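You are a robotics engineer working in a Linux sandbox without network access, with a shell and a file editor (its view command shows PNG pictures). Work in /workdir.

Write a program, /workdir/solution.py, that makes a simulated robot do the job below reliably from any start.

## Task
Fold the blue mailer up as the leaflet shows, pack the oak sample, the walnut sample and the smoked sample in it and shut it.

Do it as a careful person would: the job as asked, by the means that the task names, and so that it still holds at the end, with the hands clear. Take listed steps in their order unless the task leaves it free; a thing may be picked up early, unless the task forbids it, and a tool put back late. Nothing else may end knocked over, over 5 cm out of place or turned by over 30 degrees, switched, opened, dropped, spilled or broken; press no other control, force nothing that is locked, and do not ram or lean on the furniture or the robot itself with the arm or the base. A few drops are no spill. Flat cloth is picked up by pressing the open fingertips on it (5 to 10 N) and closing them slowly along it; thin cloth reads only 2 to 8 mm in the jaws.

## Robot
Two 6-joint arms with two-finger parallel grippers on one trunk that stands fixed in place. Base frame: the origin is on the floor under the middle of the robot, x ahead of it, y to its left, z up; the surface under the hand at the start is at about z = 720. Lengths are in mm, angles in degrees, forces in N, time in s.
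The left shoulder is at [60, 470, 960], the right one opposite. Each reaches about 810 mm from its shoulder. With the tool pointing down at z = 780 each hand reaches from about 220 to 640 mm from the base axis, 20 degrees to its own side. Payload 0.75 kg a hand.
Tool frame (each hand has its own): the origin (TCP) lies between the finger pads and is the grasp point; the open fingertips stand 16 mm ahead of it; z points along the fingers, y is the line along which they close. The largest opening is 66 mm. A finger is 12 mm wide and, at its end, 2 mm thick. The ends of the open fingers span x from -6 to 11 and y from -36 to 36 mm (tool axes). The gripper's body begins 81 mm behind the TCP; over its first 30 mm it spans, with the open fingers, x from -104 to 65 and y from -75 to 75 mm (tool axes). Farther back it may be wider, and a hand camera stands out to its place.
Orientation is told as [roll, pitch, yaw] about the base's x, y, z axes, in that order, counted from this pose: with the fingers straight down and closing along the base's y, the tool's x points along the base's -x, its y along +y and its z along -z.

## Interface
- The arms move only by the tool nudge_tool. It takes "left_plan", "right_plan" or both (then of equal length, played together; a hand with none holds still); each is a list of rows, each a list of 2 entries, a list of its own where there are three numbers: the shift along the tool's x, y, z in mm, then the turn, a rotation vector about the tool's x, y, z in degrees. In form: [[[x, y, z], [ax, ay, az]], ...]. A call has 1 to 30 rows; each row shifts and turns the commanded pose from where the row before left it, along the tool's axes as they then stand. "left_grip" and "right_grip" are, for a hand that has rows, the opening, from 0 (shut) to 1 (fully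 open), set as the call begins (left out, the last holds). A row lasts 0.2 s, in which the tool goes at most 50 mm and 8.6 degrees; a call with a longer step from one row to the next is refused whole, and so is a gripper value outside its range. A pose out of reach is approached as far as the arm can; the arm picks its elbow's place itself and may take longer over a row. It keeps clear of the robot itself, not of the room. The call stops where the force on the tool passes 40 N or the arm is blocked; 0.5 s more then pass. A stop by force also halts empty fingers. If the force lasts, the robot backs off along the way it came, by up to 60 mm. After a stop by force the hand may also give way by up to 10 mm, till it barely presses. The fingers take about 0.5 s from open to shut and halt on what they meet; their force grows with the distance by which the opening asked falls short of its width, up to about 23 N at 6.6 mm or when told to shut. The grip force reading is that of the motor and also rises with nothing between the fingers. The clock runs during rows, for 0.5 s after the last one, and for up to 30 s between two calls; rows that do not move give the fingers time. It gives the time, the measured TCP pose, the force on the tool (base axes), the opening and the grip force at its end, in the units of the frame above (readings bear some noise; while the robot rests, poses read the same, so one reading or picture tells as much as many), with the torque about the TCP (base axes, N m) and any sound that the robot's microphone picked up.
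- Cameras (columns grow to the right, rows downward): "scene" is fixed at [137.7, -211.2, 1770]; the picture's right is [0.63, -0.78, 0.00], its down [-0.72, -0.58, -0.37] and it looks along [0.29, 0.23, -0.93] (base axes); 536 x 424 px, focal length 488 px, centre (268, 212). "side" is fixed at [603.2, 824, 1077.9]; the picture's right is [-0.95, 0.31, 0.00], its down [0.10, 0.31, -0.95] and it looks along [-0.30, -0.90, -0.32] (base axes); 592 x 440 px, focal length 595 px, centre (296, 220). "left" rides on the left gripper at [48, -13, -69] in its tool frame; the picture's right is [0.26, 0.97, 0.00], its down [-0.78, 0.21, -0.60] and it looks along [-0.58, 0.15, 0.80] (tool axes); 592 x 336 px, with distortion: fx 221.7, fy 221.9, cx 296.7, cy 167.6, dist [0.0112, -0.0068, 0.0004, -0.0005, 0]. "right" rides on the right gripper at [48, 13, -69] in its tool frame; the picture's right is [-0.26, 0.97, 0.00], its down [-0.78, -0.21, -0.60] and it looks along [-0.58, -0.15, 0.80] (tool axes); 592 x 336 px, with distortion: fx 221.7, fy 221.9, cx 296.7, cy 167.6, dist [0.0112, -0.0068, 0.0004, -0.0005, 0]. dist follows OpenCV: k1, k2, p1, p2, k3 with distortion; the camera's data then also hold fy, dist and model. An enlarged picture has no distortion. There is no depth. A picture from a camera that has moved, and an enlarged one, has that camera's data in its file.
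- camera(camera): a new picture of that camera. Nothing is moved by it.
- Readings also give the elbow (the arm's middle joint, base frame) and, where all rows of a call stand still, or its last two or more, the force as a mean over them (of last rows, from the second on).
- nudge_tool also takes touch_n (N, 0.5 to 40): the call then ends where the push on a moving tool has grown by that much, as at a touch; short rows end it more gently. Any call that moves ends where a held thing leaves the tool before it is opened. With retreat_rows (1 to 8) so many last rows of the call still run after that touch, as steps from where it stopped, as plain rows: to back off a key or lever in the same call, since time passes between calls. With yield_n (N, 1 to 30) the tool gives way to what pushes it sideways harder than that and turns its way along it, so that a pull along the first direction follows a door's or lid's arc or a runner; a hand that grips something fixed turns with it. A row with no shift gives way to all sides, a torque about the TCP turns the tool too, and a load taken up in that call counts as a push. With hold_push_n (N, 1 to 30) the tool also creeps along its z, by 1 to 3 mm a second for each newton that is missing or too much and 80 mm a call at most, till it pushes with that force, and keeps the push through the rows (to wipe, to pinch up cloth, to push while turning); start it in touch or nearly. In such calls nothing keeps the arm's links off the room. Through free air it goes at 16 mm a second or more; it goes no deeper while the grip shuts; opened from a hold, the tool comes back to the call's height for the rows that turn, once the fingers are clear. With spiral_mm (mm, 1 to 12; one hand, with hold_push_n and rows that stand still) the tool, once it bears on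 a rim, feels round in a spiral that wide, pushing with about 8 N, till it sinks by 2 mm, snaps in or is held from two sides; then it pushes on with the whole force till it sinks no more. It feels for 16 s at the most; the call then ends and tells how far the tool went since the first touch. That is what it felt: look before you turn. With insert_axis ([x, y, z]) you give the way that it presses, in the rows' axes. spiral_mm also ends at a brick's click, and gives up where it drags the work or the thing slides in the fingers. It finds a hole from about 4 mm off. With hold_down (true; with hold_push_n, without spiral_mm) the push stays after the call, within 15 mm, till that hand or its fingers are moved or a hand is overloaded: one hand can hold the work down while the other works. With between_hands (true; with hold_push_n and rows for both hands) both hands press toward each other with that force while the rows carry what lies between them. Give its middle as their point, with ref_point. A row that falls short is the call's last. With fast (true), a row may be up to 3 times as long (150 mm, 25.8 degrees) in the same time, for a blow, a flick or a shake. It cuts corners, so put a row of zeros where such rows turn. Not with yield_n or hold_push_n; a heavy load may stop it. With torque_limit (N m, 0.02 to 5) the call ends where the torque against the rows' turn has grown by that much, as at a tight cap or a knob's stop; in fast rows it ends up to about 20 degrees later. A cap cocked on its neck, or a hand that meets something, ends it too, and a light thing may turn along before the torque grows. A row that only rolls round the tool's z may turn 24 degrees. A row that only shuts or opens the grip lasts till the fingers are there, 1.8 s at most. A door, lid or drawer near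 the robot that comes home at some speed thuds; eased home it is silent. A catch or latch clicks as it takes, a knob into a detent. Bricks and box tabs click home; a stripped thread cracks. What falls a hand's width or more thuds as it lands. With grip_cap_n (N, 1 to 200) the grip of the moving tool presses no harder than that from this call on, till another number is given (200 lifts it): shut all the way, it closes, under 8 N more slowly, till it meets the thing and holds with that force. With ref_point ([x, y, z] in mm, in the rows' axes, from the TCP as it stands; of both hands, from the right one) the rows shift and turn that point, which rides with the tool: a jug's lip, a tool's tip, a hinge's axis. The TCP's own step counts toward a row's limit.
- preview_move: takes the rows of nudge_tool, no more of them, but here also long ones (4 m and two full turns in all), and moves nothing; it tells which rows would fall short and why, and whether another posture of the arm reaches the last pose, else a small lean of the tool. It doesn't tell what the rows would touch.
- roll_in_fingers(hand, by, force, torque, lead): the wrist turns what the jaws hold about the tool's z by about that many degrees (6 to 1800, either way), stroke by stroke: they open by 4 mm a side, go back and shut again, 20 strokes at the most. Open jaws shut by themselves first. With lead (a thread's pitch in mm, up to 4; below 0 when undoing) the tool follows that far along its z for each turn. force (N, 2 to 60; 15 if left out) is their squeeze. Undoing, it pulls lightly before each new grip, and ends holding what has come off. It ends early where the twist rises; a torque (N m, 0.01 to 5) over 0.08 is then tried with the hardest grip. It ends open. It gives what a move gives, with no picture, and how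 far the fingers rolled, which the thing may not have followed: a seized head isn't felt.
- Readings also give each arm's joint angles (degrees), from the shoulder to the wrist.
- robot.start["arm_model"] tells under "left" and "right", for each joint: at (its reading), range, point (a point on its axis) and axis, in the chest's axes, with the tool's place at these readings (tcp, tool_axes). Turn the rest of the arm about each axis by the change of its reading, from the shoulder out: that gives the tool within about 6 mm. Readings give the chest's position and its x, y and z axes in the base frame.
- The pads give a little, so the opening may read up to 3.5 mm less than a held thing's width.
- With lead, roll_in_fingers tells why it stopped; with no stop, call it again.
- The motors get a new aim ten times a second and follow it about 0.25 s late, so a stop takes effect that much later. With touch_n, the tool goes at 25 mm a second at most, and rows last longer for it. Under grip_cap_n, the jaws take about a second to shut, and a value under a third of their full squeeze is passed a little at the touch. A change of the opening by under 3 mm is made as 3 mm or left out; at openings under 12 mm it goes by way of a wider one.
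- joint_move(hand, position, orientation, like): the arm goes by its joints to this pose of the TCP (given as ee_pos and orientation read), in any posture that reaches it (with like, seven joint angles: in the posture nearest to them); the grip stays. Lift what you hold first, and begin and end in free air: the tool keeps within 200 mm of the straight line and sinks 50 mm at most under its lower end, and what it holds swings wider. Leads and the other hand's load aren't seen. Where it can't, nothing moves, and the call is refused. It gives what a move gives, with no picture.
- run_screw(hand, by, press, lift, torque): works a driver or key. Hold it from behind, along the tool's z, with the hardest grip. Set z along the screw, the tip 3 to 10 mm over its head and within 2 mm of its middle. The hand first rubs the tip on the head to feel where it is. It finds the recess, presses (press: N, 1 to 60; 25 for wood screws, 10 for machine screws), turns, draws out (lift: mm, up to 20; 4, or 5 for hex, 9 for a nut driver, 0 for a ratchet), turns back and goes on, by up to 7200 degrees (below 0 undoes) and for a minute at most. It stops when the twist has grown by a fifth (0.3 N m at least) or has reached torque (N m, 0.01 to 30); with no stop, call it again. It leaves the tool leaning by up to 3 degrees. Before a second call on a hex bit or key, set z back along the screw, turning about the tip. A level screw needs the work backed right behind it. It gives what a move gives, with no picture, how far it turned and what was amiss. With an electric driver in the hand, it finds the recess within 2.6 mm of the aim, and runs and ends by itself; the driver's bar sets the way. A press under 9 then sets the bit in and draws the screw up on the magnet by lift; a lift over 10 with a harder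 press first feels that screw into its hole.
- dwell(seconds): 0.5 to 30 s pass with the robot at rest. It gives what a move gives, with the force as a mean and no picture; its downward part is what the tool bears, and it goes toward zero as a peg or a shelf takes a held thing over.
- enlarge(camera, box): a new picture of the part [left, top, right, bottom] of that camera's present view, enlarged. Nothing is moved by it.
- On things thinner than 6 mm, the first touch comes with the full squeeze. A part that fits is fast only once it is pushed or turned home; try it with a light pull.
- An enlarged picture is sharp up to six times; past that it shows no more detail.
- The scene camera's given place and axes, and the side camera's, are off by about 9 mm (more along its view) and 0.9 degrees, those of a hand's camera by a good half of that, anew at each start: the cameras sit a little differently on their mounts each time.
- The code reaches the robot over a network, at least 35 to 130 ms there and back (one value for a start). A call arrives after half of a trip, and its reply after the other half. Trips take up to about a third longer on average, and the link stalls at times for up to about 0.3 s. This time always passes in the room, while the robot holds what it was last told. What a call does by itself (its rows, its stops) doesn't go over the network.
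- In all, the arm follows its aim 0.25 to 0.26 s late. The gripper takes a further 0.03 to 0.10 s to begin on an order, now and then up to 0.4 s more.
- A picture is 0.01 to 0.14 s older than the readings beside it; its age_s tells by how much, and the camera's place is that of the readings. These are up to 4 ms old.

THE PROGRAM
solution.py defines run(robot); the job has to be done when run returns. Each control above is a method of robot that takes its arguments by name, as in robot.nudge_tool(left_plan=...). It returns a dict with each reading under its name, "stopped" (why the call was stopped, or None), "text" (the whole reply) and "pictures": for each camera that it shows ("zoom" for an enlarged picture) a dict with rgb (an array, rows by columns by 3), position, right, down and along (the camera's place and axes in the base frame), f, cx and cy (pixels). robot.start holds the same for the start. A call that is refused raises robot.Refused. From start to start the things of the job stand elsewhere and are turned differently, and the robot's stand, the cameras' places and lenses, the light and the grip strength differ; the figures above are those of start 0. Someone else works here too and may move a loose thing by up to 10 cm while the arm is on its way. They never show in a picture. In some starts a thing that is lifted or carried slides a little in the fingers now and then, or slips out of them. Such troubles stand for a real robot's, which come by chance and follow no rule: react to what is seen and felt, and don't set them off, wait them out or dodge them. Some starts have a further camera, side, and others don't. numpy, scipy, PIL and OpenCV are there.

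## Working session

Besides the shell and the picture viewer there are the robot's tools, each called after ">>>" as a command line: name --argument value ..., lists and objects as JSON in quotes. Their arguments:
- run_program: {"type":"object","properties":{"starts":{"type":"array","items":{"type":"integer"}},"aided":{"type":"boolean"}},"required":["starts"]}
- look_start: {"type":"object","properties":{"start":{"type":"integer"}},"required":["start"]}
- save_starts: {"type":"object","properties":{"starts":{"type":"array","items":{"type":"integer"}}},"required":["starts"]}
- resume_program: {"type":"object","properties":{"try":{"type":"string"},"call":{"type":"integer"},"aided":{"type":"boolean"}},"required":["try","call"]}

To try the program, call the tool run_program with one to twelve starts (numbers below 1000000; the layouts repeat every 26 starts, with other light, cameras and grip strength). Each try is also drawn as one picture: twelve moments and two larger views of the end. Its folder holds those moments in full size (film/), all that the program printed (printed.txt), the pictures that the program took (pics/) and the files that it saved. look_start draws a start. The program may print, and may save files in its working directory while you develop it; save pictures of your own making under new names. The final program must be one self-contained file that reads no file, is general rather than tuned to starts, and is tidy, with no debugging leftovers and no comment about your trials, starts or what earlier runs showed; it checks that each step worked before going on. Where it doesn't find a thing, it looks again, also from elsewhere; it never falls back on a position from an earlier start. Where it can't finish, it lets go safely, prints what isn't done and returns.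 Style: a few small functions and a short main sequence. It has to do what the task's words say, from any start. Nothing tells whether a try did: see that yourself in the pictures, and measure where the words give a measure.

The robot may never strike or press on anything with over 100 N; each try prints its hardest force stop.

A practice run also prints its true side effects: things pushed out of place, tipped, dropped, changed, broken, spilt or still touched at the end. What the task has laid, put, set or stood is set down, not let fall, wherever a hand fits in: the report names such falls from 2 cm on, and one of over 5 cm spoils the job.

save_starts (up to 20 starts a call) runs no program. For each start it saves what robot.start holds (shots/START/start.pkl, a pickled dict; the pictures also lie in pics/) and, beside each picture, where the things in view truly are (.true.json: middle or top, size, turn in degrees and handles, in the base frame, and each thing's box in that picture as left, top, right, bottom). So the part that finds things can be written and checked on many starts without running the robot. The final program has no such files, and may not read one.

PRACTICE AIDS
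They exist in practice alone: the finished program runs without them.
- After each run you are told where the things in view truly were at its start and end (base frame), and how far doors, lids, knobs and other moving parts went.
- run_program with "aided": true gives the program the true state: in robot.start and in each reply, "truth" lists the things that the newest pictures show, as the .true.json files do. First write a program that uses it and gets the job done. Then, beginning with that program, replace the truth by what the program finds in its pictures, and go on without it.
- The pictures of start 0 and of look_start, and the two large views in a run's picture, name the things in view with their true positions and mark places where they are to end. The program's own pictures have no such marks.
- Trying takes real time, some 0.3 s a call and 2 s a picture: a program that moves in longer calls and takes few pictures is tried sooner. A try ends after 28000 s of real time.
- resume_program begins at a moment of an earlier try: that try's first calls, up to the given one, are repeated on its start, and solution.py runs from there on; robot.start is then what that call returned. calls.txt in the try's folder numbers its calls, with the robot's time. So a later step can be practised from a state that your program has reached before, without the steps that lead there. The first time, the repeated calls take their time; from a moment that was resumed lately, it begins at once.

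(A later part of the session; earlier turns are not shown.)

View /workdir/dev/a.png

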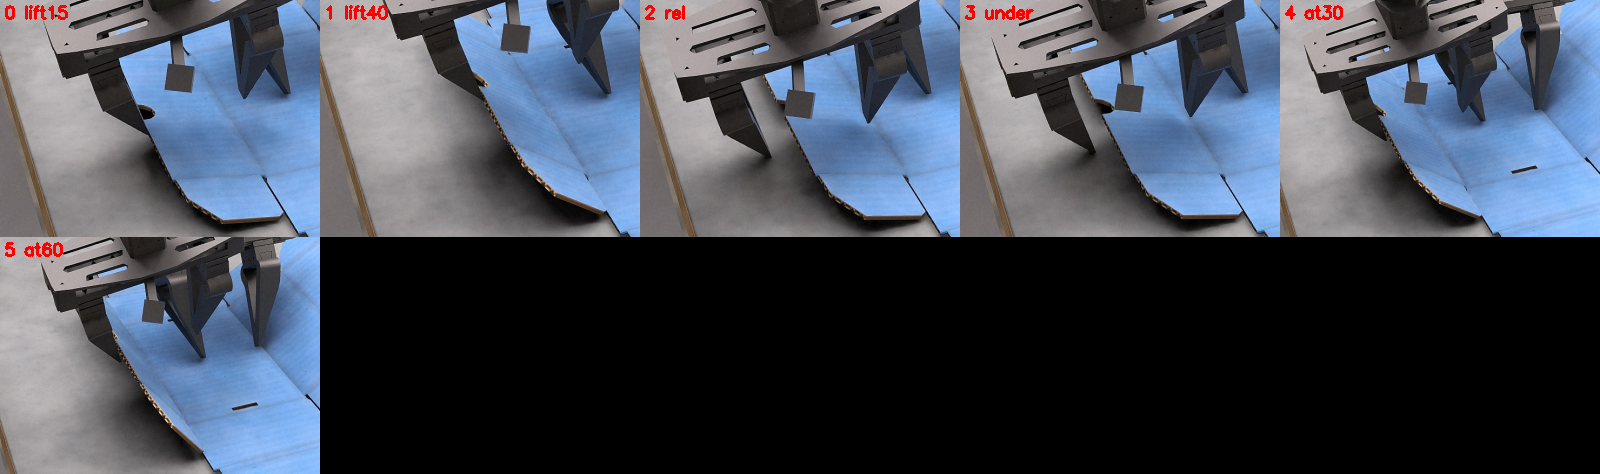

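```bash
cd /workdir; ls; ls runs | tail -5; wc -l src/*.py dev/*.py; cat src/a_geometry.py src/b_arms.py
```

```text
__pycache__
dev
pics
runs
shots
solution.py
src
start0
017_start25
018_start25
019_start25
020_start25
021_start25
   76 src/a_geometry.py
  189 src/b_arms.py
   86 src/c_card.py
  174 src/d_vision.py
   84 src/e_eyes.py
   23 src/f_moves.py
   20 dev/an.py
   56 dev/base.py
   69 dev/common.py
   16 dev/e1.py
   25 dev/e10.py
   29 dev/e2.py
   21 dev/e3.py
   26 dev/e4.py
   28 dev/e5.py
   21 dev/e6.py
   26 dev/e7.py
   16 dev/e8.py
   13 dev/e9.py
   16 dev/geo.py
   49 dev/hook.py
   51 dev/kin.py
   12 dev/mont.py
   52 dev/pnp.py
   39 dev/reach.py
   19 dev/rect.py
   11 dev/show.py
   12 dev/tq.py
   20 dev/tq2.py
 1279 total
"""Fold the blue mailer as its leaflet shows, pack the three wood samples and shut it.

Lengths are in mm, angles in degrees, poses are 4 x 4 matrices. The mailer's frame lies on
the table under the middle of its floor: u to the right, v toward the lid, w up.
"""
import cv2
import numpy as np
from scipy import ndimage
from scipy.optimize import least_squares
from scipy.spatial.transform import Rotation

TABLE = 720.0
CARD = 3.0
HANDS = {"left": -1, "right": 1}


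class Trouble(Exception):
    """A step that did not work."""


# ---------------------------------------------------------------- geometry

def unit(vector):
    vector = np.asarray(vector, float)
    return vector / np.linalg.norm(vector)


def turn(vector):
    """The rotation matrix of a rotation vector in degrees."""
    return cv2.Rodrigues(np.radians(np.asarray(vector, float)))[0]


def turn_vector(matrix):
    return np.degrees(Rotation.from_matrix(matrix[:3, :3]).as_rotvec())


def pose(position=(0, 0, 0), rotation=np.eye(3)):
    matrix = np.eye(4)
    matrix[:3, :3], matrix[:3, 3] = rotation, position
    return matrix


def flat_pose(x, y, yaw, z=TABLE):
    return pose((x, y, z), turn((0, 0, yaw)))


def yaw_of(matrix):
    return np.degrees(np.arctan2(matrix[1, 0], matrix[0, 0]))


def hinge(point, axis, angle):
    rotation = turn(np.asarray(axis) * angle)
    return pose(point - rotation @ point, rotation)


def inverse(matrix):
    return np.linalg.inv(matrix)


def carry(matrix, points):
    return np.asarray(points, float) @ matrix[:3, :3].T + matrix[:3, 3]


def between(a, b, share):
    swing = turn_vector(a[:3, :3].T @ b[:3, :3])
    return pose(a[:3, 3] + (b[:3, 3] - a[:3, 3]) * share, a[:3, :3] @ turn(swing * share))


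def gap(a, b):
    """Distance and angle between two poses."""
    return np.linalg.norm(a[:3, 3] - b[:3, 3]), np.linalg.norm(turn_vector(a[:3, :3].T @ b[:3, :3]))


def wrap(angle, period=360):
    return (angle + period / 2) % period - period / 2


# ---------------------------------------------------------------- the arms

TIP = pose((2.5, 0, 16))                                # middle of the fingertips' edge, from the TCP
JOINTS = [0, 1, 3, 4, 5, 6]                             # the readings that are real joints
FRICTION = np.array([0.25, 0.68, 0.42, 0.2, 0.25, 0.2])  # how far each joint trails its command
SOFTNESS = np.array([0.85, 0.29, 0.4, 2.5, 0.95, 3.5])   # how far each joint gives, degrees per N m
OPENING = 66.0


class Arm:
    """One arm's model. Poses are those of the fingertips as they truly stand."""

    def __init__(self, name, start):
        model, chest = start["arm_model"][name], np.array(start["chest position"])
        self.name = name
        self.rest = np.array(model["at"])[JOINTS]
        self.limits = np.array(model["range"])[JOINTS]
        self.points = np.array(model["point"])[JOINTS] + chest
        self.axes = [unit(axis) for axis in np.array(model["axis"])[JOINTS]]
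        tool_axes = Rotation.from_matrix(np.array(model["tool_axes"]).T).as_matrix()
        self.tool = pose(model["tcp"] + chest, tool_axes)
        self.offset = np.zeros(6)                       # true minus read joint angles
        self.lag = np.array([FRICTION, -FRICTION])      # read minus commanded, going down and going up
        self.read(start)
        self.mount = inverse(self.chain(self.joints)[0]) @ camera_pose(start["pictures"][name])
        self.adopt()

    def chain(self, joints):
        """The TCP's pose and the joints' points and axes."""
        motion, points, axes = np.eye(4), [], []
        for point, axis, angle in zip(self.points, self.axes, joints - self.rest):
            points.append(carry(motion, point))
            axes.append(motion[:3, :3] @ axis)
            motion = motion @ hinge(point, axis, angle)
        return motion @ self.tool, np.array(points), np.array(axes)

    def solve(self, target, joints):
        """The joint angles near the given ones that put the TCP at the target, or None."""
        joints = np.array(joints, float)
        for _ in range(40):
            now, points, axes = self.chain(joints)
            error = np.r_[target[:3, 3] - now[:3, 3], turn_vector(target[:3, :3] @ now[:3, :3].T)]
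            if np.abs(error).max() < 0.01:
                return joints
            jacobian = np.vstack([np.radians(np.cross(axes, now[:3, 3] - points).T), axes.T])
            step = np.linalg.solve(jacobian.T @ jacobian + 1e-4 * np.eye(6), jacobian.T @ error)
            joints += step * min(1, 15 / np.abs(step).max())
        return None

    def joints_for(self, tip, near):
        joints = self.solve(tip @ inverse(TIP), near + self.offset)
        if joints is None:
            return None
        joints -= self.offset
        inside = (joints > self.limits[:, 0] + 2) & (joints < self.limits[:, 1] - 2)
        return joints if inside.all() and joints[2] > 18 else None

    def read(self, reply):
        angles = reply[self.name + "_orientation"]
        rotation = Rotation.from_euler("xyz", angles, degrees=True).as_matrix() @ np.diag([-1, 1, -1])
        coarse = np.array(reply[self.name + "_joint angles"])[JOINTS]
        fine = self.solve(pose(reply[self.name + "_ee_pos"], rotation), coarse)
        self.joints = coarse if fine is None or np.abs(fine - coarse).max() > 0.3 else fine
        self.width = reply[self.name + "_width"]
        self.force = np.array(reply[self.name + "_contact_force"])

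    def adopt(self):
        """Take the place where the arm stands as its goal and its command."""
        self.goal, self.command = self.joints.copy(), self.joints.copy()
        self.drive, self.trim, self.push = np.zeros(6), np.zeros(6), np.zeros(3)

    def tip(self, joints=None):
        return self.chain((self.joints if joints is None else joints) + self.offset)[0] @ TIP

    def aim(self):
        return self.tip(self.goal)

    def levers(self, joints):
        tool, points, axes = self.chain(joints)
        return np.cross(axes, (tool @ TIP)[:3, 3] - points)

    def row_to(self, joints, push):
        """The row that brings the joints there, leading each by what friction and the wanted push hold back."""
        self.drive = np.clip(self.drive + (joints - self.goal) / 0.06, -1, 1)
        self.trim *= np.exp(-np.abs(joints - self.goal))
        share = (self.drive + 1) / 2
        command = joints + self.trim - (self.lag[0] * (1 - share) + self.lag[1] * share)
        command += SOFTNESS * (self.levers(joints) @ push) / 1000
        step = inverse(self.chain(self.command)[0]) @ self.chain(command)[0]
        self.goal, self.command, self.push = joints, command, push
        return [step[:3, 3].tolist(), turn_vector(step).tolist()]

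    def learn(self):
        """Learn the joints' friction from what they, at rest in free air, miss of their goal."""
        for joint in np.flatnonzero(np.abs(self.drive) == 1):
            self.lag[int(self.drive[joint] > 0), joint] -= 0.15 * np.clip(self.goal - self.joints, -1, 1)[joint]

    def correct(self):
        """Drive on the joints that are to blame for the fingertips' error."""
        levers = np.radians(np.linalg.norm(self.levers(self.joints), axis=1))
        miss = np.clip(self.goal - self.joints, -1, 1)
        for joint in np.flatnonzero(np.abs(miss) * levers > 0.5):
            if miss[joint] * self.drive[joint] > 0.99 * abs(miss[joint]):
                self.trim[joint] += 0.7 * miss[joint]
            else:
                self.drive[joint], self.trim[joint] = np.sign(miss[joint]), 0


class Rig:
    """The robot: moves its fingertips along paths and takes pictures."""

    def __init__(self, robot):
        self.robot = robot
        self.arms = {name: Arm(name, robot.start) for name in HANDS}
        self.heard = ""

    def send(self, rows, grips):
        count = max(len(own) for own in rows.values())
        for first in range(0, count, 30):
            arguments = {name + "_plan": own[first:first + 30] for name, own in rows.items()}
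            arguments.update({name + "_grip": width / OPENING for name, width in grips.items()})
            self.take(self.robot.nudge_tool(**arguments))

    def take(self, reply):
        self.heard += reply["text"]
        for arm in self.arms.values():
            arm.read(reply)
        if reply["stopped"]:
            for arm in self.arms.values():
                arm.adopt()
            raise Trouble(reply["stopped"])

    def move(self, paths, speed=20.0, grips=None, pushes=None):
        """Take each hand through its poses, all hands in step; speed is in mm a row.

        pushes gives, for a hand, the force (N, base axes) that it is to put on the work at each pose.
        """
        paths = {name: np.reshape(path, (-1, 4, 4)) for name, path in paths.items()}
        pushes = {name: np.reshape((pushes or {}).get(name, self.arms[name].push), (-1, 3)) for name in paths}
        tracks = {name: [(self.arms[name].goal, self.arms[name].push)] for name in paths}
        last = {name: self.arms[name].aim() for name in paths}
        for index in range(max(len(path) for path in paths.values())):
            goals = {name: path[min(index, len(path) - 1)] for name, path in paths.items()}
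            gaps = np.array([gap(last[name], goals[name]) for name in paths])
            count = int(np.ceil(max(gaps[:, 0].max() / speed, gaps[:, 1].max() / min(5, speed / 2), 0.5)))
            for name, track in tracks.items():
                forces = np.linspace(track[-1][1], pushes[name][min(index, len(pushes[name]) - 1)], count + 1)
                for step in range(1, count + 1):
                    joints = self.arms[name].joints_for(between(last[name], goals[name], step / count), track[-1][0])
                    if joints is None:
                        raise Trouble(f"the {name} hand cannot reach {goals[name][:3, 3].round()}")
                    track.append((joints, forces[step]))
            last = goals
        self.send({name: [self.arms[name].row_to(*step) for step in track[1:]]
                   for name, track in tracks.items()}, grips or {})

    def press(self, name, force):
        """From now on the hand pushes with this force (N, base axes) on what it touches."""
        arm = self.arms[name]
        self.send({name: [arm.row_to(arm.goal, push) for push in np.linspace(arm.push, force, 3)[1:]]}, {})

    def grip(self, widths, rows=3):
        self.send({name: [[[0, 0, 0], [0, 0, 0]]] * rows for name in widths}, widths)

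    def settle(self, *names, within=1.2):
        """Bring hands that are in free air exactly to their goals."""
        for name in names:
            self.arms[name].learn()
        for _ in range(5):
            off = [self.arms[name] for name in names if gap(self.arms[name].tip(), self.arms[name].aim())[0] > within]
            if not off:
                return
            for arm in off:
                arm.correct()
            self.send({arm.name: [arm.row_to(arm.goal, arm.push)] for arm in off}, {})

    def picture(self, camera, box=None):
        if box is None:
            reply = self.robot.camera(camera=camera)
        else:
            reply = self.robot.enlarge(camera=camera, box=[float(edge) for edge in box])
        return next(iter(reply["pictures"].values()))


def camera_pose(picture):
    axes = np.column_stack([picture["right"], picture["down"], picture["along"]])
    return pose(picture["position"], Rotation.from_matrix(axes).as_matrix())
```

```bash
cd /workdir; cat src/c_card.py src/d_vision.py src/e_eyes.py src/f_moves.py
```

```text
# ---------------------------------------------------------------- the mailer's shape

def across(half):
    """A whole outline from its right half."""
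    return half + [(-u, v) for u, v in half[::-1]]


def lengthwise(half):
    """A whole outline from its far half."""
    return [(u, -v) for u, v in half] + half[::-1]


def cut_panels():
    """name: (parent, a point of the crease, the way the panel lies from it, outline), all in the flat blank."""
    ear = [(85, 54.5), (128.7, 54.5), (132.3, 58), (132.3, 94.5), (107, 108.5), (85, 110.3)]
    wing = [(77, 115), (86.5, 116.5), (104, 126), (117, 139.6), (129.3, 157), (129.3, 188), (77, 206)]
    panels = {
        "floor": (None, (0, 0), (0, 1), across([(88.2, -51.5), (88.2, 51.5)])),
        "front": ("floor", (0, -51.5), (0, -1), across([(4, -103), (10.7, -112.8), (85, -112.8), (85, -51.5)])),
        "back": ("floor", (0, 51.5), (0, 1), across([(85, 51.5), (85, 112.4)])),
        "lid": ("back", (0, 112.4), (0, 1), across([(77, 112.4), (77, 212)])),
        "tuck": ("lid", (0, 212), (0, 1), across([(72.5, 212), (72.5, 249), (70, 259), (62.5, 266.5), (52.5, 269)])),
    }
    for hand, side in HANDS.items():
        for name, parent, crease, outline in (
                ("front ear", "front", 85, [(u, -v) for u, v in ear[::-1]]),
                ("back ear", "back", 85, ear),
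                ("wing", "lid", 77, wing),
                ("outer", "floor", 88.2, lengthwise([(88.2, 52), (149.3, 53)])),
                ("top", hand + " outer", 149.3, lengthwise([(149.3, 49.3), (156.1, 49)])),
                ("inner", hand + " top", 156.1, lengthwise([(156.1, 49), (215, 46)]))):
            panels[f"{hand} {name}"] = (parent, (side * crease, 0), (side, 0),
                                        [(side * u, v) for u, v in outline][::side])
    return {name: (parent, np.array([*point, CARD / 2]), np.array([*way, 0.0]), np.array(outline, float))
            for name, (parent, point, way, outline) in panels.items()}


PANELS = cut_panels()


def rim_samples(name, spacing=4.0):
    """Points round a panel's outline, with their outward normals."""
    outline, samples = PANELS[name][3], []
    for a, b in zip(outline, np.roll(outline, -1, axis=0)):
        count, way = int(np.linalg.norm(b - a) // spacing), unit(b - a)
        samples += [(*(a + (b - a) * (step + 0.5) / count), 0, way[1], -way[0], 0) for step in range(count)]
    return np.array(samples)


RIMS = {name: rim_samples(name) for name in PANELS}


class Mailer:
    """Where the mailer stands and how far each crease is folded."""

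    def __init__(self, place, folds=None):
        self.place = place
        self.folds = dict.fromkeys(list(PANELS)[1:], 0.0) | (folds or {})

    def bent(self, folds):
        return Mailer(self.place, self.folds | folds)

    def frames(self):
        """For each panel, the matrix that takes points of the flat blank to the base frame."""
        frames = {"floor": self.place}
        for name, angle in self.folds.items():
            parent, point, way, _ = PANELS[name]
            frames[name] = frames[parent] @ hinge(point, (way[1], -way[0], 0), angle)
        return frames

    def covers(self, eye, points):
        """How far from the eye each ray through a point first meets card, as a share of the way to the point."""
        nearest = np.full(len(points), np.inf)
        for name, frame in self.frames().items():
            start, ends = carry(inverse(frame), eye), carry(inverse(frame), points)
            share = ((CARD if start[2] > CARD / 2 else 0) - start[2]) / (ends[:, 2] - start[2] + 1e-9)
            hits = (start + share[:, None] * (ends - start))[:, :2]
            outline = PANELS[name][3]
            a, b = outline[:, None], np.roll(outline, -1, axis=0)[:, None]
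            spans = (a[..., 1] > hits[:, 1]) != (b[..., 1] > hits[:, 1])
            crossing = a[..., 0] + (hits[:, 1] - a[..., 1]) * (b - a)[..., 0] / ((b - a)[..., 1] + 1e-9)
            inside = (spans & (crossing > hits[:, 0])).sum(axis=0) % 2 == 1
            nearest = np.where(inside & (share > 0), np.minimum(nearest, share), nearest)
        return nearest


# ---------------------------------------------------------------- seeing

def block(xs, ys, zs):
    return np.array([(x, y, z) for x in xs for y in ys for z in zs], float)


BEAM = block((0, 182), (-560, 560), (820, 880))


def hand_hulls(width):
    """Convex parts of a hand, from its fingertips: the two fingers first."""
    fingers = [np.vstack([block((-6, 6), (0, 2), (0,)), block((-24, 25), (0, 27), (-50,)),
                          block((-30, 32), (3, 32), (-62, -97))]) * (1, side, 1) + (0, side * width / 2, 0)
               for side in (-1, 1)]
    return fingers + [block((-27, 27), (-75, 75), (-97, -122)), block((-30, 25), (-25, 25), (-122, -200)),
                      block((-108, -30), (-24, 24), (-105, -165)), block((27, 63), (-25, 25), (-72, -115))]


def arm_hulls(arm):
    """Convex parts of a whole arm in the base frame."""
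    points = arm.chain(arm.joints + arm.offset)[1]
    links = [np.vstack([points[a] + block(*[(-size, size)] * 3), points[b] + block(*[(-size, size)] * 3)])
             for a, b, size in ((1, 2, 70), (2, 3, 40), (3, 4, 32))]
    return [carry(arm.tip(), hull) for hull in hand_hulls(arm.width)] + links


class View:
    """A picture without distortion, with the true place of its camera and a mask of what the robot hides."""

    def __init__(self, picture, camera, hulls=(), margin=4):
        self.focal = np.array([picture["f"], picture.get("fy", picture["f"])])
        self.centre = np.array([picture["cx"], picture["cy"]]) - 0.5
        self.camera = camera
        rgb = picture["rgb"]
        if "dist" in picture:
            matrix = np.array([[self.focal[0], 0, self.centre[0]], [0, self.focal[1], self.centre[1]], [0, 0, 1]])
            rgb = cv2.undistort(rgb, matrix, np.array(picture["dist"]))
        self.rgb = rgb.astype(np.float32)
        self.blue = self.rgb[..., 2] - self.rgb[..., 0]
        self.hidden = np.zeros(self.blue.shape, np.uint8)
        for hull in hulls:
            self.hide(hull)
        self.hidden = cv2.dilate(self.hidden, np.ones((2 * margin + 1,) * 2, np.uint8))

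    def hide(self, hull):
        shares = np.linspace(0, 1, 12)[:, None, None, None]
        points = (hull[:, None] * shares + hull * (1 - shares)).reshape(-1, 3)
        points = points[carry(inverse(self.camera), points)[:, 2] > 8]
        if len(points) > 2:
            cv2.fillConvexPoly(self.hidden, cv2.convexHull(self.pixels(points).astype(np.int32)), 1)

    def pixels(self, points, camera=None):
        local = carry(inverse(self.camera if camera is None else camera), points)
        return self.centre + self.focal * local[..., :2] / np.maximum(local[..., 2:], 1)

    def sample(self, image, pixels, outside=0):
        pixels = pixels.astype(np.float32)
        return cv2.remap(image, pixels[..., 0], pixels[..., 1], cv2.INTER_LINEAR, borderValue=(outside,) * 4)

    def blueness(self):
        """From 0 for grey things to 1 for the card, whatever the light's colour."""
        ratio = cv2.GaussianBlur(self.blue / (self.rgb[..., 2] + self.rgb[..., 0] + 40), (0, 0), 0.7)
        grey = np.clip(np.percentile(ratio, 25), -0.08, 0.08)
        return np.clip((ratio - grey - 0.05) / 0.08, 0, 1)


class Edges:
    """Points of the mailer's outline that a view should show, matched to the edges of the blue in it."""

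    def __init__(self, view, mailer, reach):
        self.view, eye = view, view.camera[:3, 3]
        self.flat, points, normals = {}, [], []
        for name, frame in mailer.frames().items():
            face = CARD if carry(inverse(frame), eye)[2] > CARD / 2 else 0
            self.flat[name] = RIMS[name][:, :3] + (0, 0, face)
            points.append(carry(frame, self.flat[name]))
            normals.append(RIMS[name][:, 3:] @ frame[:3, :3].T)
        points, normals = np.vstack(points), np.vstack(normals)
        along = np.vstack([np.cross(RIMS[name][:, 3:], (0, 0, 1)) @ frame[:3, :3].T
                           for name, frame in mailer.frames().items()])
        pixels = view.pixels(points)
        way = view.pixels(points + along) - pixels
        self.normals = way[:, ::-1] * (1, -1) / (np.linalg.norm(way, axis=1, keepdims=True) + 1e-9)
        self.normals *= np.sign(((view.pixels(points + normals) - pixels) * self.normals).sum(axis=1, keepdims=True))
        depth = carry(inverse(view.camera), points)[:, 2]
        self.scale = np.maximum(depth, 20) / view.focal[0]
        outward = (self.normals @ view.camera[:3, :2].T) * np.maximum(2 * self.scale, 4)[:, None]
        shown = ((depth > 25) & (view.sample(view.hidden, pixels[None], 1)[0] == 0)
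                 & (mailer.covers(eye, points - 0.3 * normals) > 0.985) & np.isinf(mailer.covers(eye, points + outward)))
        offsets, strength = self.search(pixels, reach / self.scale)
        self.shown, self.found = shown, shown & (strength > 7)
        self.targets = pixels + offsets[:, None] * self.normals

    def search(self, pixels, reach):
        reach = np.clip(reach, 2, 60)[:, None]
        steps = np.arange(-reach.max() - 4, reach.max() + 4, 0.5)
        lines = pixels[:, None] + steps[:, None] * self.normals[:, None]
        fall = -2 * ndimage.gaussian_filter1d(self.view.sample(self.view.blue, lines, np.nan), 2.5, axis=1, order=1)
        fall = np.nan_to_num(fall) * (self.view.sample(self.view.hidden, lines, 1) == 0)
        peaks = (fall > np.roll(fall, 1, axis=1)) & (fall >= np.roll(fall, -1, axis=1)) & (np.abs(steps) <= reach)
        best = (peaks * fall * np.exp(-0.5 * (steps / reach) ** 2)).argmax(axis=1).clip(1, len(steps) - 2)
        before, peak, after = (fall[np.arange(len(best)), best + shift] for shift in (-1, 0, 1))
        fine = np.clip((before - after) / (2 * (before - 2 * peak + after) - 1e-6), -1, 1)
        return steps[best] + 0.5 * fine, np.where((before > 0) & (after > 0) & (best > 1), 2 * peak, 0)

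    def misses(self, frames, camera=None):
        """How far, in mm, each matched point lies from its edge."""
        points = np.vstack([carry(frames[name], flat) for name, flat in self.flat.items()])[self.found]
        offsets = self.view.pixels(points, camera) - self.targets[self.found]
        return (offsets * self.normals[self.found]).sum(axis=1) * self.scale[self.found]

    def agreement(self, frames):
        """The share of the outline in view that lies on an edge."""
        return (np.abs(self.misses(frames)) < np.maximum(1.5, self.scale[self.found])).sum() / max(self.shown.sum(), 1)


def robust(misses, scale):
    return misses / np.sqrt(1 + np.abs(misses) / scale + (misses / scale) ** 2 / 4) / scale


def shifted(matrix, change, pivot):
    """A pose shifted by change[:3] and turned about the pivot by change[3:]."""
    return pose(change[:3]) @ hinge(pivot, change[3:], 1) @ matrix


def locate_camera(view, mailer, pivot, slack):
    """Move a view's camera till it sees the mailer's outline where the picture has it. Tells how well it does."""
    first, change, frames = view.camera, np.zeros(6), mailer.frames()
    prior = np.repeat(slack, 3)
    for reach in np.geomspace(3 * slack[0], 2, 7):
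        edges = Edges(view, mailer, reach)
        change = least_squares(lambda x: np.r_[robust(edges.misses(frames, shifted(first, x, pivot)), reach / 4),
                                               x / prior], change, max_nfev=8).x
        view.camera = shifted(first, change, pivot)
    return edges.agreement(frames) if edges.found.sum() > 40 else 0.0


def table_map(view, image, height, step):
    """An image as seen from straight above on a level plane, and the base x, y of each of its pixels."""
    grid = np.dstack(np.meshgrid(np.arange(0, 900, step), np.arange(-700, 700, step)))
    pixels = view.pixels(np.dstack([grid, np.full(grid.shape[:2], height)]))
    return view.sample(image, pixels), view.sample(view.hidden, pixels, 1) == 0, grid


def find_blank(view, step=4.0):
    """Where the flat blank lies in a view from above, and how well the blue fits it (0 to 1)."""
    blue, seen, grid = table_map(view, view.blueness(), TABLE + CARD, step)
    evidence = np.pad((2 * blue - 1) * seen, 75).astype(np.float32)
    best = (-np.inf,)
    for yaw in range(-180, 180, 3):
        shape = np.zeros((151, 151), np.float32)
        for *_, outline in PANELS.values():
            cv2.fillPoly(shape, [np.round(outline @ turn((0, 0, yaw))[:2, :2].T / step + 75).astype(np.int32)], 1)
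        _, score, _, (column, row) = cv2.minMaxLoc(cv2.matchTemplate(evidence, shape, cv2.TM_CCORR))
        best = max(best, (score / shape.sum(), *grid[row, column], yaw))
    return Mailer(flat_pose(*best[1:])), best[0]


def finger_corners(view, arm):
    """The pixels of the open fingertips' inner corners on the camera's side, seen against the blue card."""
    blue = cv2.GaussianBlur(view.rgb[..., 2], (0, 0), 1)
    corners = []
    for side in (-1, 1):
        column, row = view.pixels(carry(arm.tip(), (6, side * arm.width / 2, 0))).astype(int)
        left, top = max(column - 75, 0), max(row - 75, 0)
        patch = blue[top:row + 75, left:column + 75].astype(np.uint8)
        labels, _ = ndimage.label(patch < cv2.threshold(patch, 0, 255, cv2.THRESH_OTSU)[0])
        rows, columns = np.nonzero(labels == np.bincount(labels.ravel(), minlength=2)[1:].argmax() + 1)
        lead = -0.6 * side * columns - 0.8 * rows
        foremost = lead > lead.max() - 0.7
        corners.append((left + columns[foremost].mean(), top + rows[foremost].mean()))
    return np.array(corners)


# ---------------------------------------------------------------- knowing where things are

def aimed(position, lean=0.0, toward=0.0, twist=0.0):
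    """A fingertip pose in the mailer's frame, for the right hand.

    Upright and untwisted, the fingers close along v with the camera on the right. The hand then leans by
    `lean` in the direction `toward` (0: right, 90: toward the lid).
    """
    axis = turn((0, 0, toward)) @ (0, 1, 0)
    return pose(position, turn(axis * lean) @ turn((0, 0, twist)) @ np.diag([1.0, -1, -1]))


def for_hand(name, matrix):
    """A right hand's pose in the mailer's frame, mirrored if it is for the left."""
    return matrix if name == "right" else np.diag([-1.0, 1, 1, 1]) @ matrix @ np.diag([1.0, -1, 1, 1])


class Eyes:
    """Calibrates the arms and cameras on the mailer, and keeps track of it."""

    def __init__(self, rig):
        self.rig = rig
        self.scene = camera_pose(rig.robot.start["pictures"]["scene"])
        self.mailer = None
        self.sightings = []
        self.tips_seen = {}

    def view(self, camera, box=None):
        picture = self.rig.picture(camera, box)
        arms = self.rig.arms
        hulls = [BEAM] + [hull for arm in arms.values() if arm.name != camera for hull in arm_hulls(arm)]
        if camera == "scene":
            return View(picture, self.scene, hulls, margin=int(picture["f"] / 90))
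        arm = arms[camera]
        return View(picture, arm.tip() @ inverse(TIP) @ arm.mount, hulls + arm_hulls(arm)[:2])

    def find_fingertips(self, name):
        """Measure where the open fingertips stand before the hand's camera."""
        arm = self.rig.arms[name]
        view = self.view(name, (166, 36, 426, 186))
        pixels = finger_corners(view, arm)
        corners = carry(TIP, [(6, side * arm.width / 2, 0) for side in (-1, 1)])
        centre = corners.mean(axis=0)

        def misses(change):
            seen = view.pixels(corners, shifted(arm.mount, change, centre))
            return np.r_[(seen - pixels).ravel(), change[:3] / 20, change[3:]]

        fit = least_squares(misses, np.zeros(6))
        if np.linalg.norm(fit.x[:3]) > 28 or np.abs(fit.fun).max() > 3:
            return False
        arm.mount = shifted(arm.mount, fit.x, centre)
        return True

    def sight(self, name, slack):
        """Note where a hand truly stands over the mailer, for the calibration."""
        arm = self.rig.arms[name]
        view = self.view(name)
        if locate_camera(view, self.mailer, arm.tip()[:3, 3], slack) < 0.7:
            return False
        self.sightings.append((name, arm.joints.copy(), inverse(self.mailer.place) @ view.camera))
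        return True

    def calibrate(self):
        """Fit the joints' offsets and the mailer's place to all sightings."""
        arms, place = self.rig.arms, self.mailer.place
        start = np.array([*place[:2, 3], yaw_of(place)])

        def misses(x):
            offsets = dict(zip(arms, x[3:].reshape(2, 6)))
            result = [(x[:3] - start) / (8, 8, 2), x[3:] / np.tile((1.5, 0.5, 0.5, 3, 3, 3), 2)]
            for name, joints, seen in self.sightings:
                model = arms[name].chain(joints + offsets[name])[0] @ TIP
                truth = flat_pose(*x[:3]) @ seen @ inverse(arms[name].mount) @ TIP
                result += [(truth[:3, 3] - model[:3, 3]) / 0.7, turn_vector(truth[:3, :3] @ model[:3, :3].T) / 0.5]
            return np.concatenate(result)

        fit = least_squares(misses, np.r_[start, np.ravel([arm.offset for arm in arms.values()])], loss="soft_l1")
        self.mailer.place = flat_pose(*fit.x[:3])
        for arm, offset in zip(arms.values(), fit.x[3:].reshape(2, 6)):
            arm.offset = offset
        return fit.fun[15:].reshape(-1, 6)



# ---------------------------------------------------------------- working the card

def heading(angle):
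    return turn((0, 0, angle))[:, 0]


def finger(point, out, twist, lean=0.0, tilt=0.0, width=0.0):
    """The right hand's pose that has the finger on the side `out` (a heading) with its tip at the point.

    The hand leans toward `out`, and tilts toward its camera.
    """
    upright = aimed((0, 0, 0), tilt, twist, twist)
    side = np.sign(upright[:3, 1] @ heading(out))
    corner = 6 * np.clip(tilt / 10, -1, 1)
    return pose(point, turn(heading(out + 90) * lean)) @ upright @ pose((-corner, -side * width / 2, 0))


def swung(panel, point, angle):
    """Where a point of the flat blank gets to when the panel's crease alone is folded."""
    _, pivot, way, _ = PANELS[panel]
    return carry(hinge(pivot, (way[1], -way[0], 0), angle), point)
```

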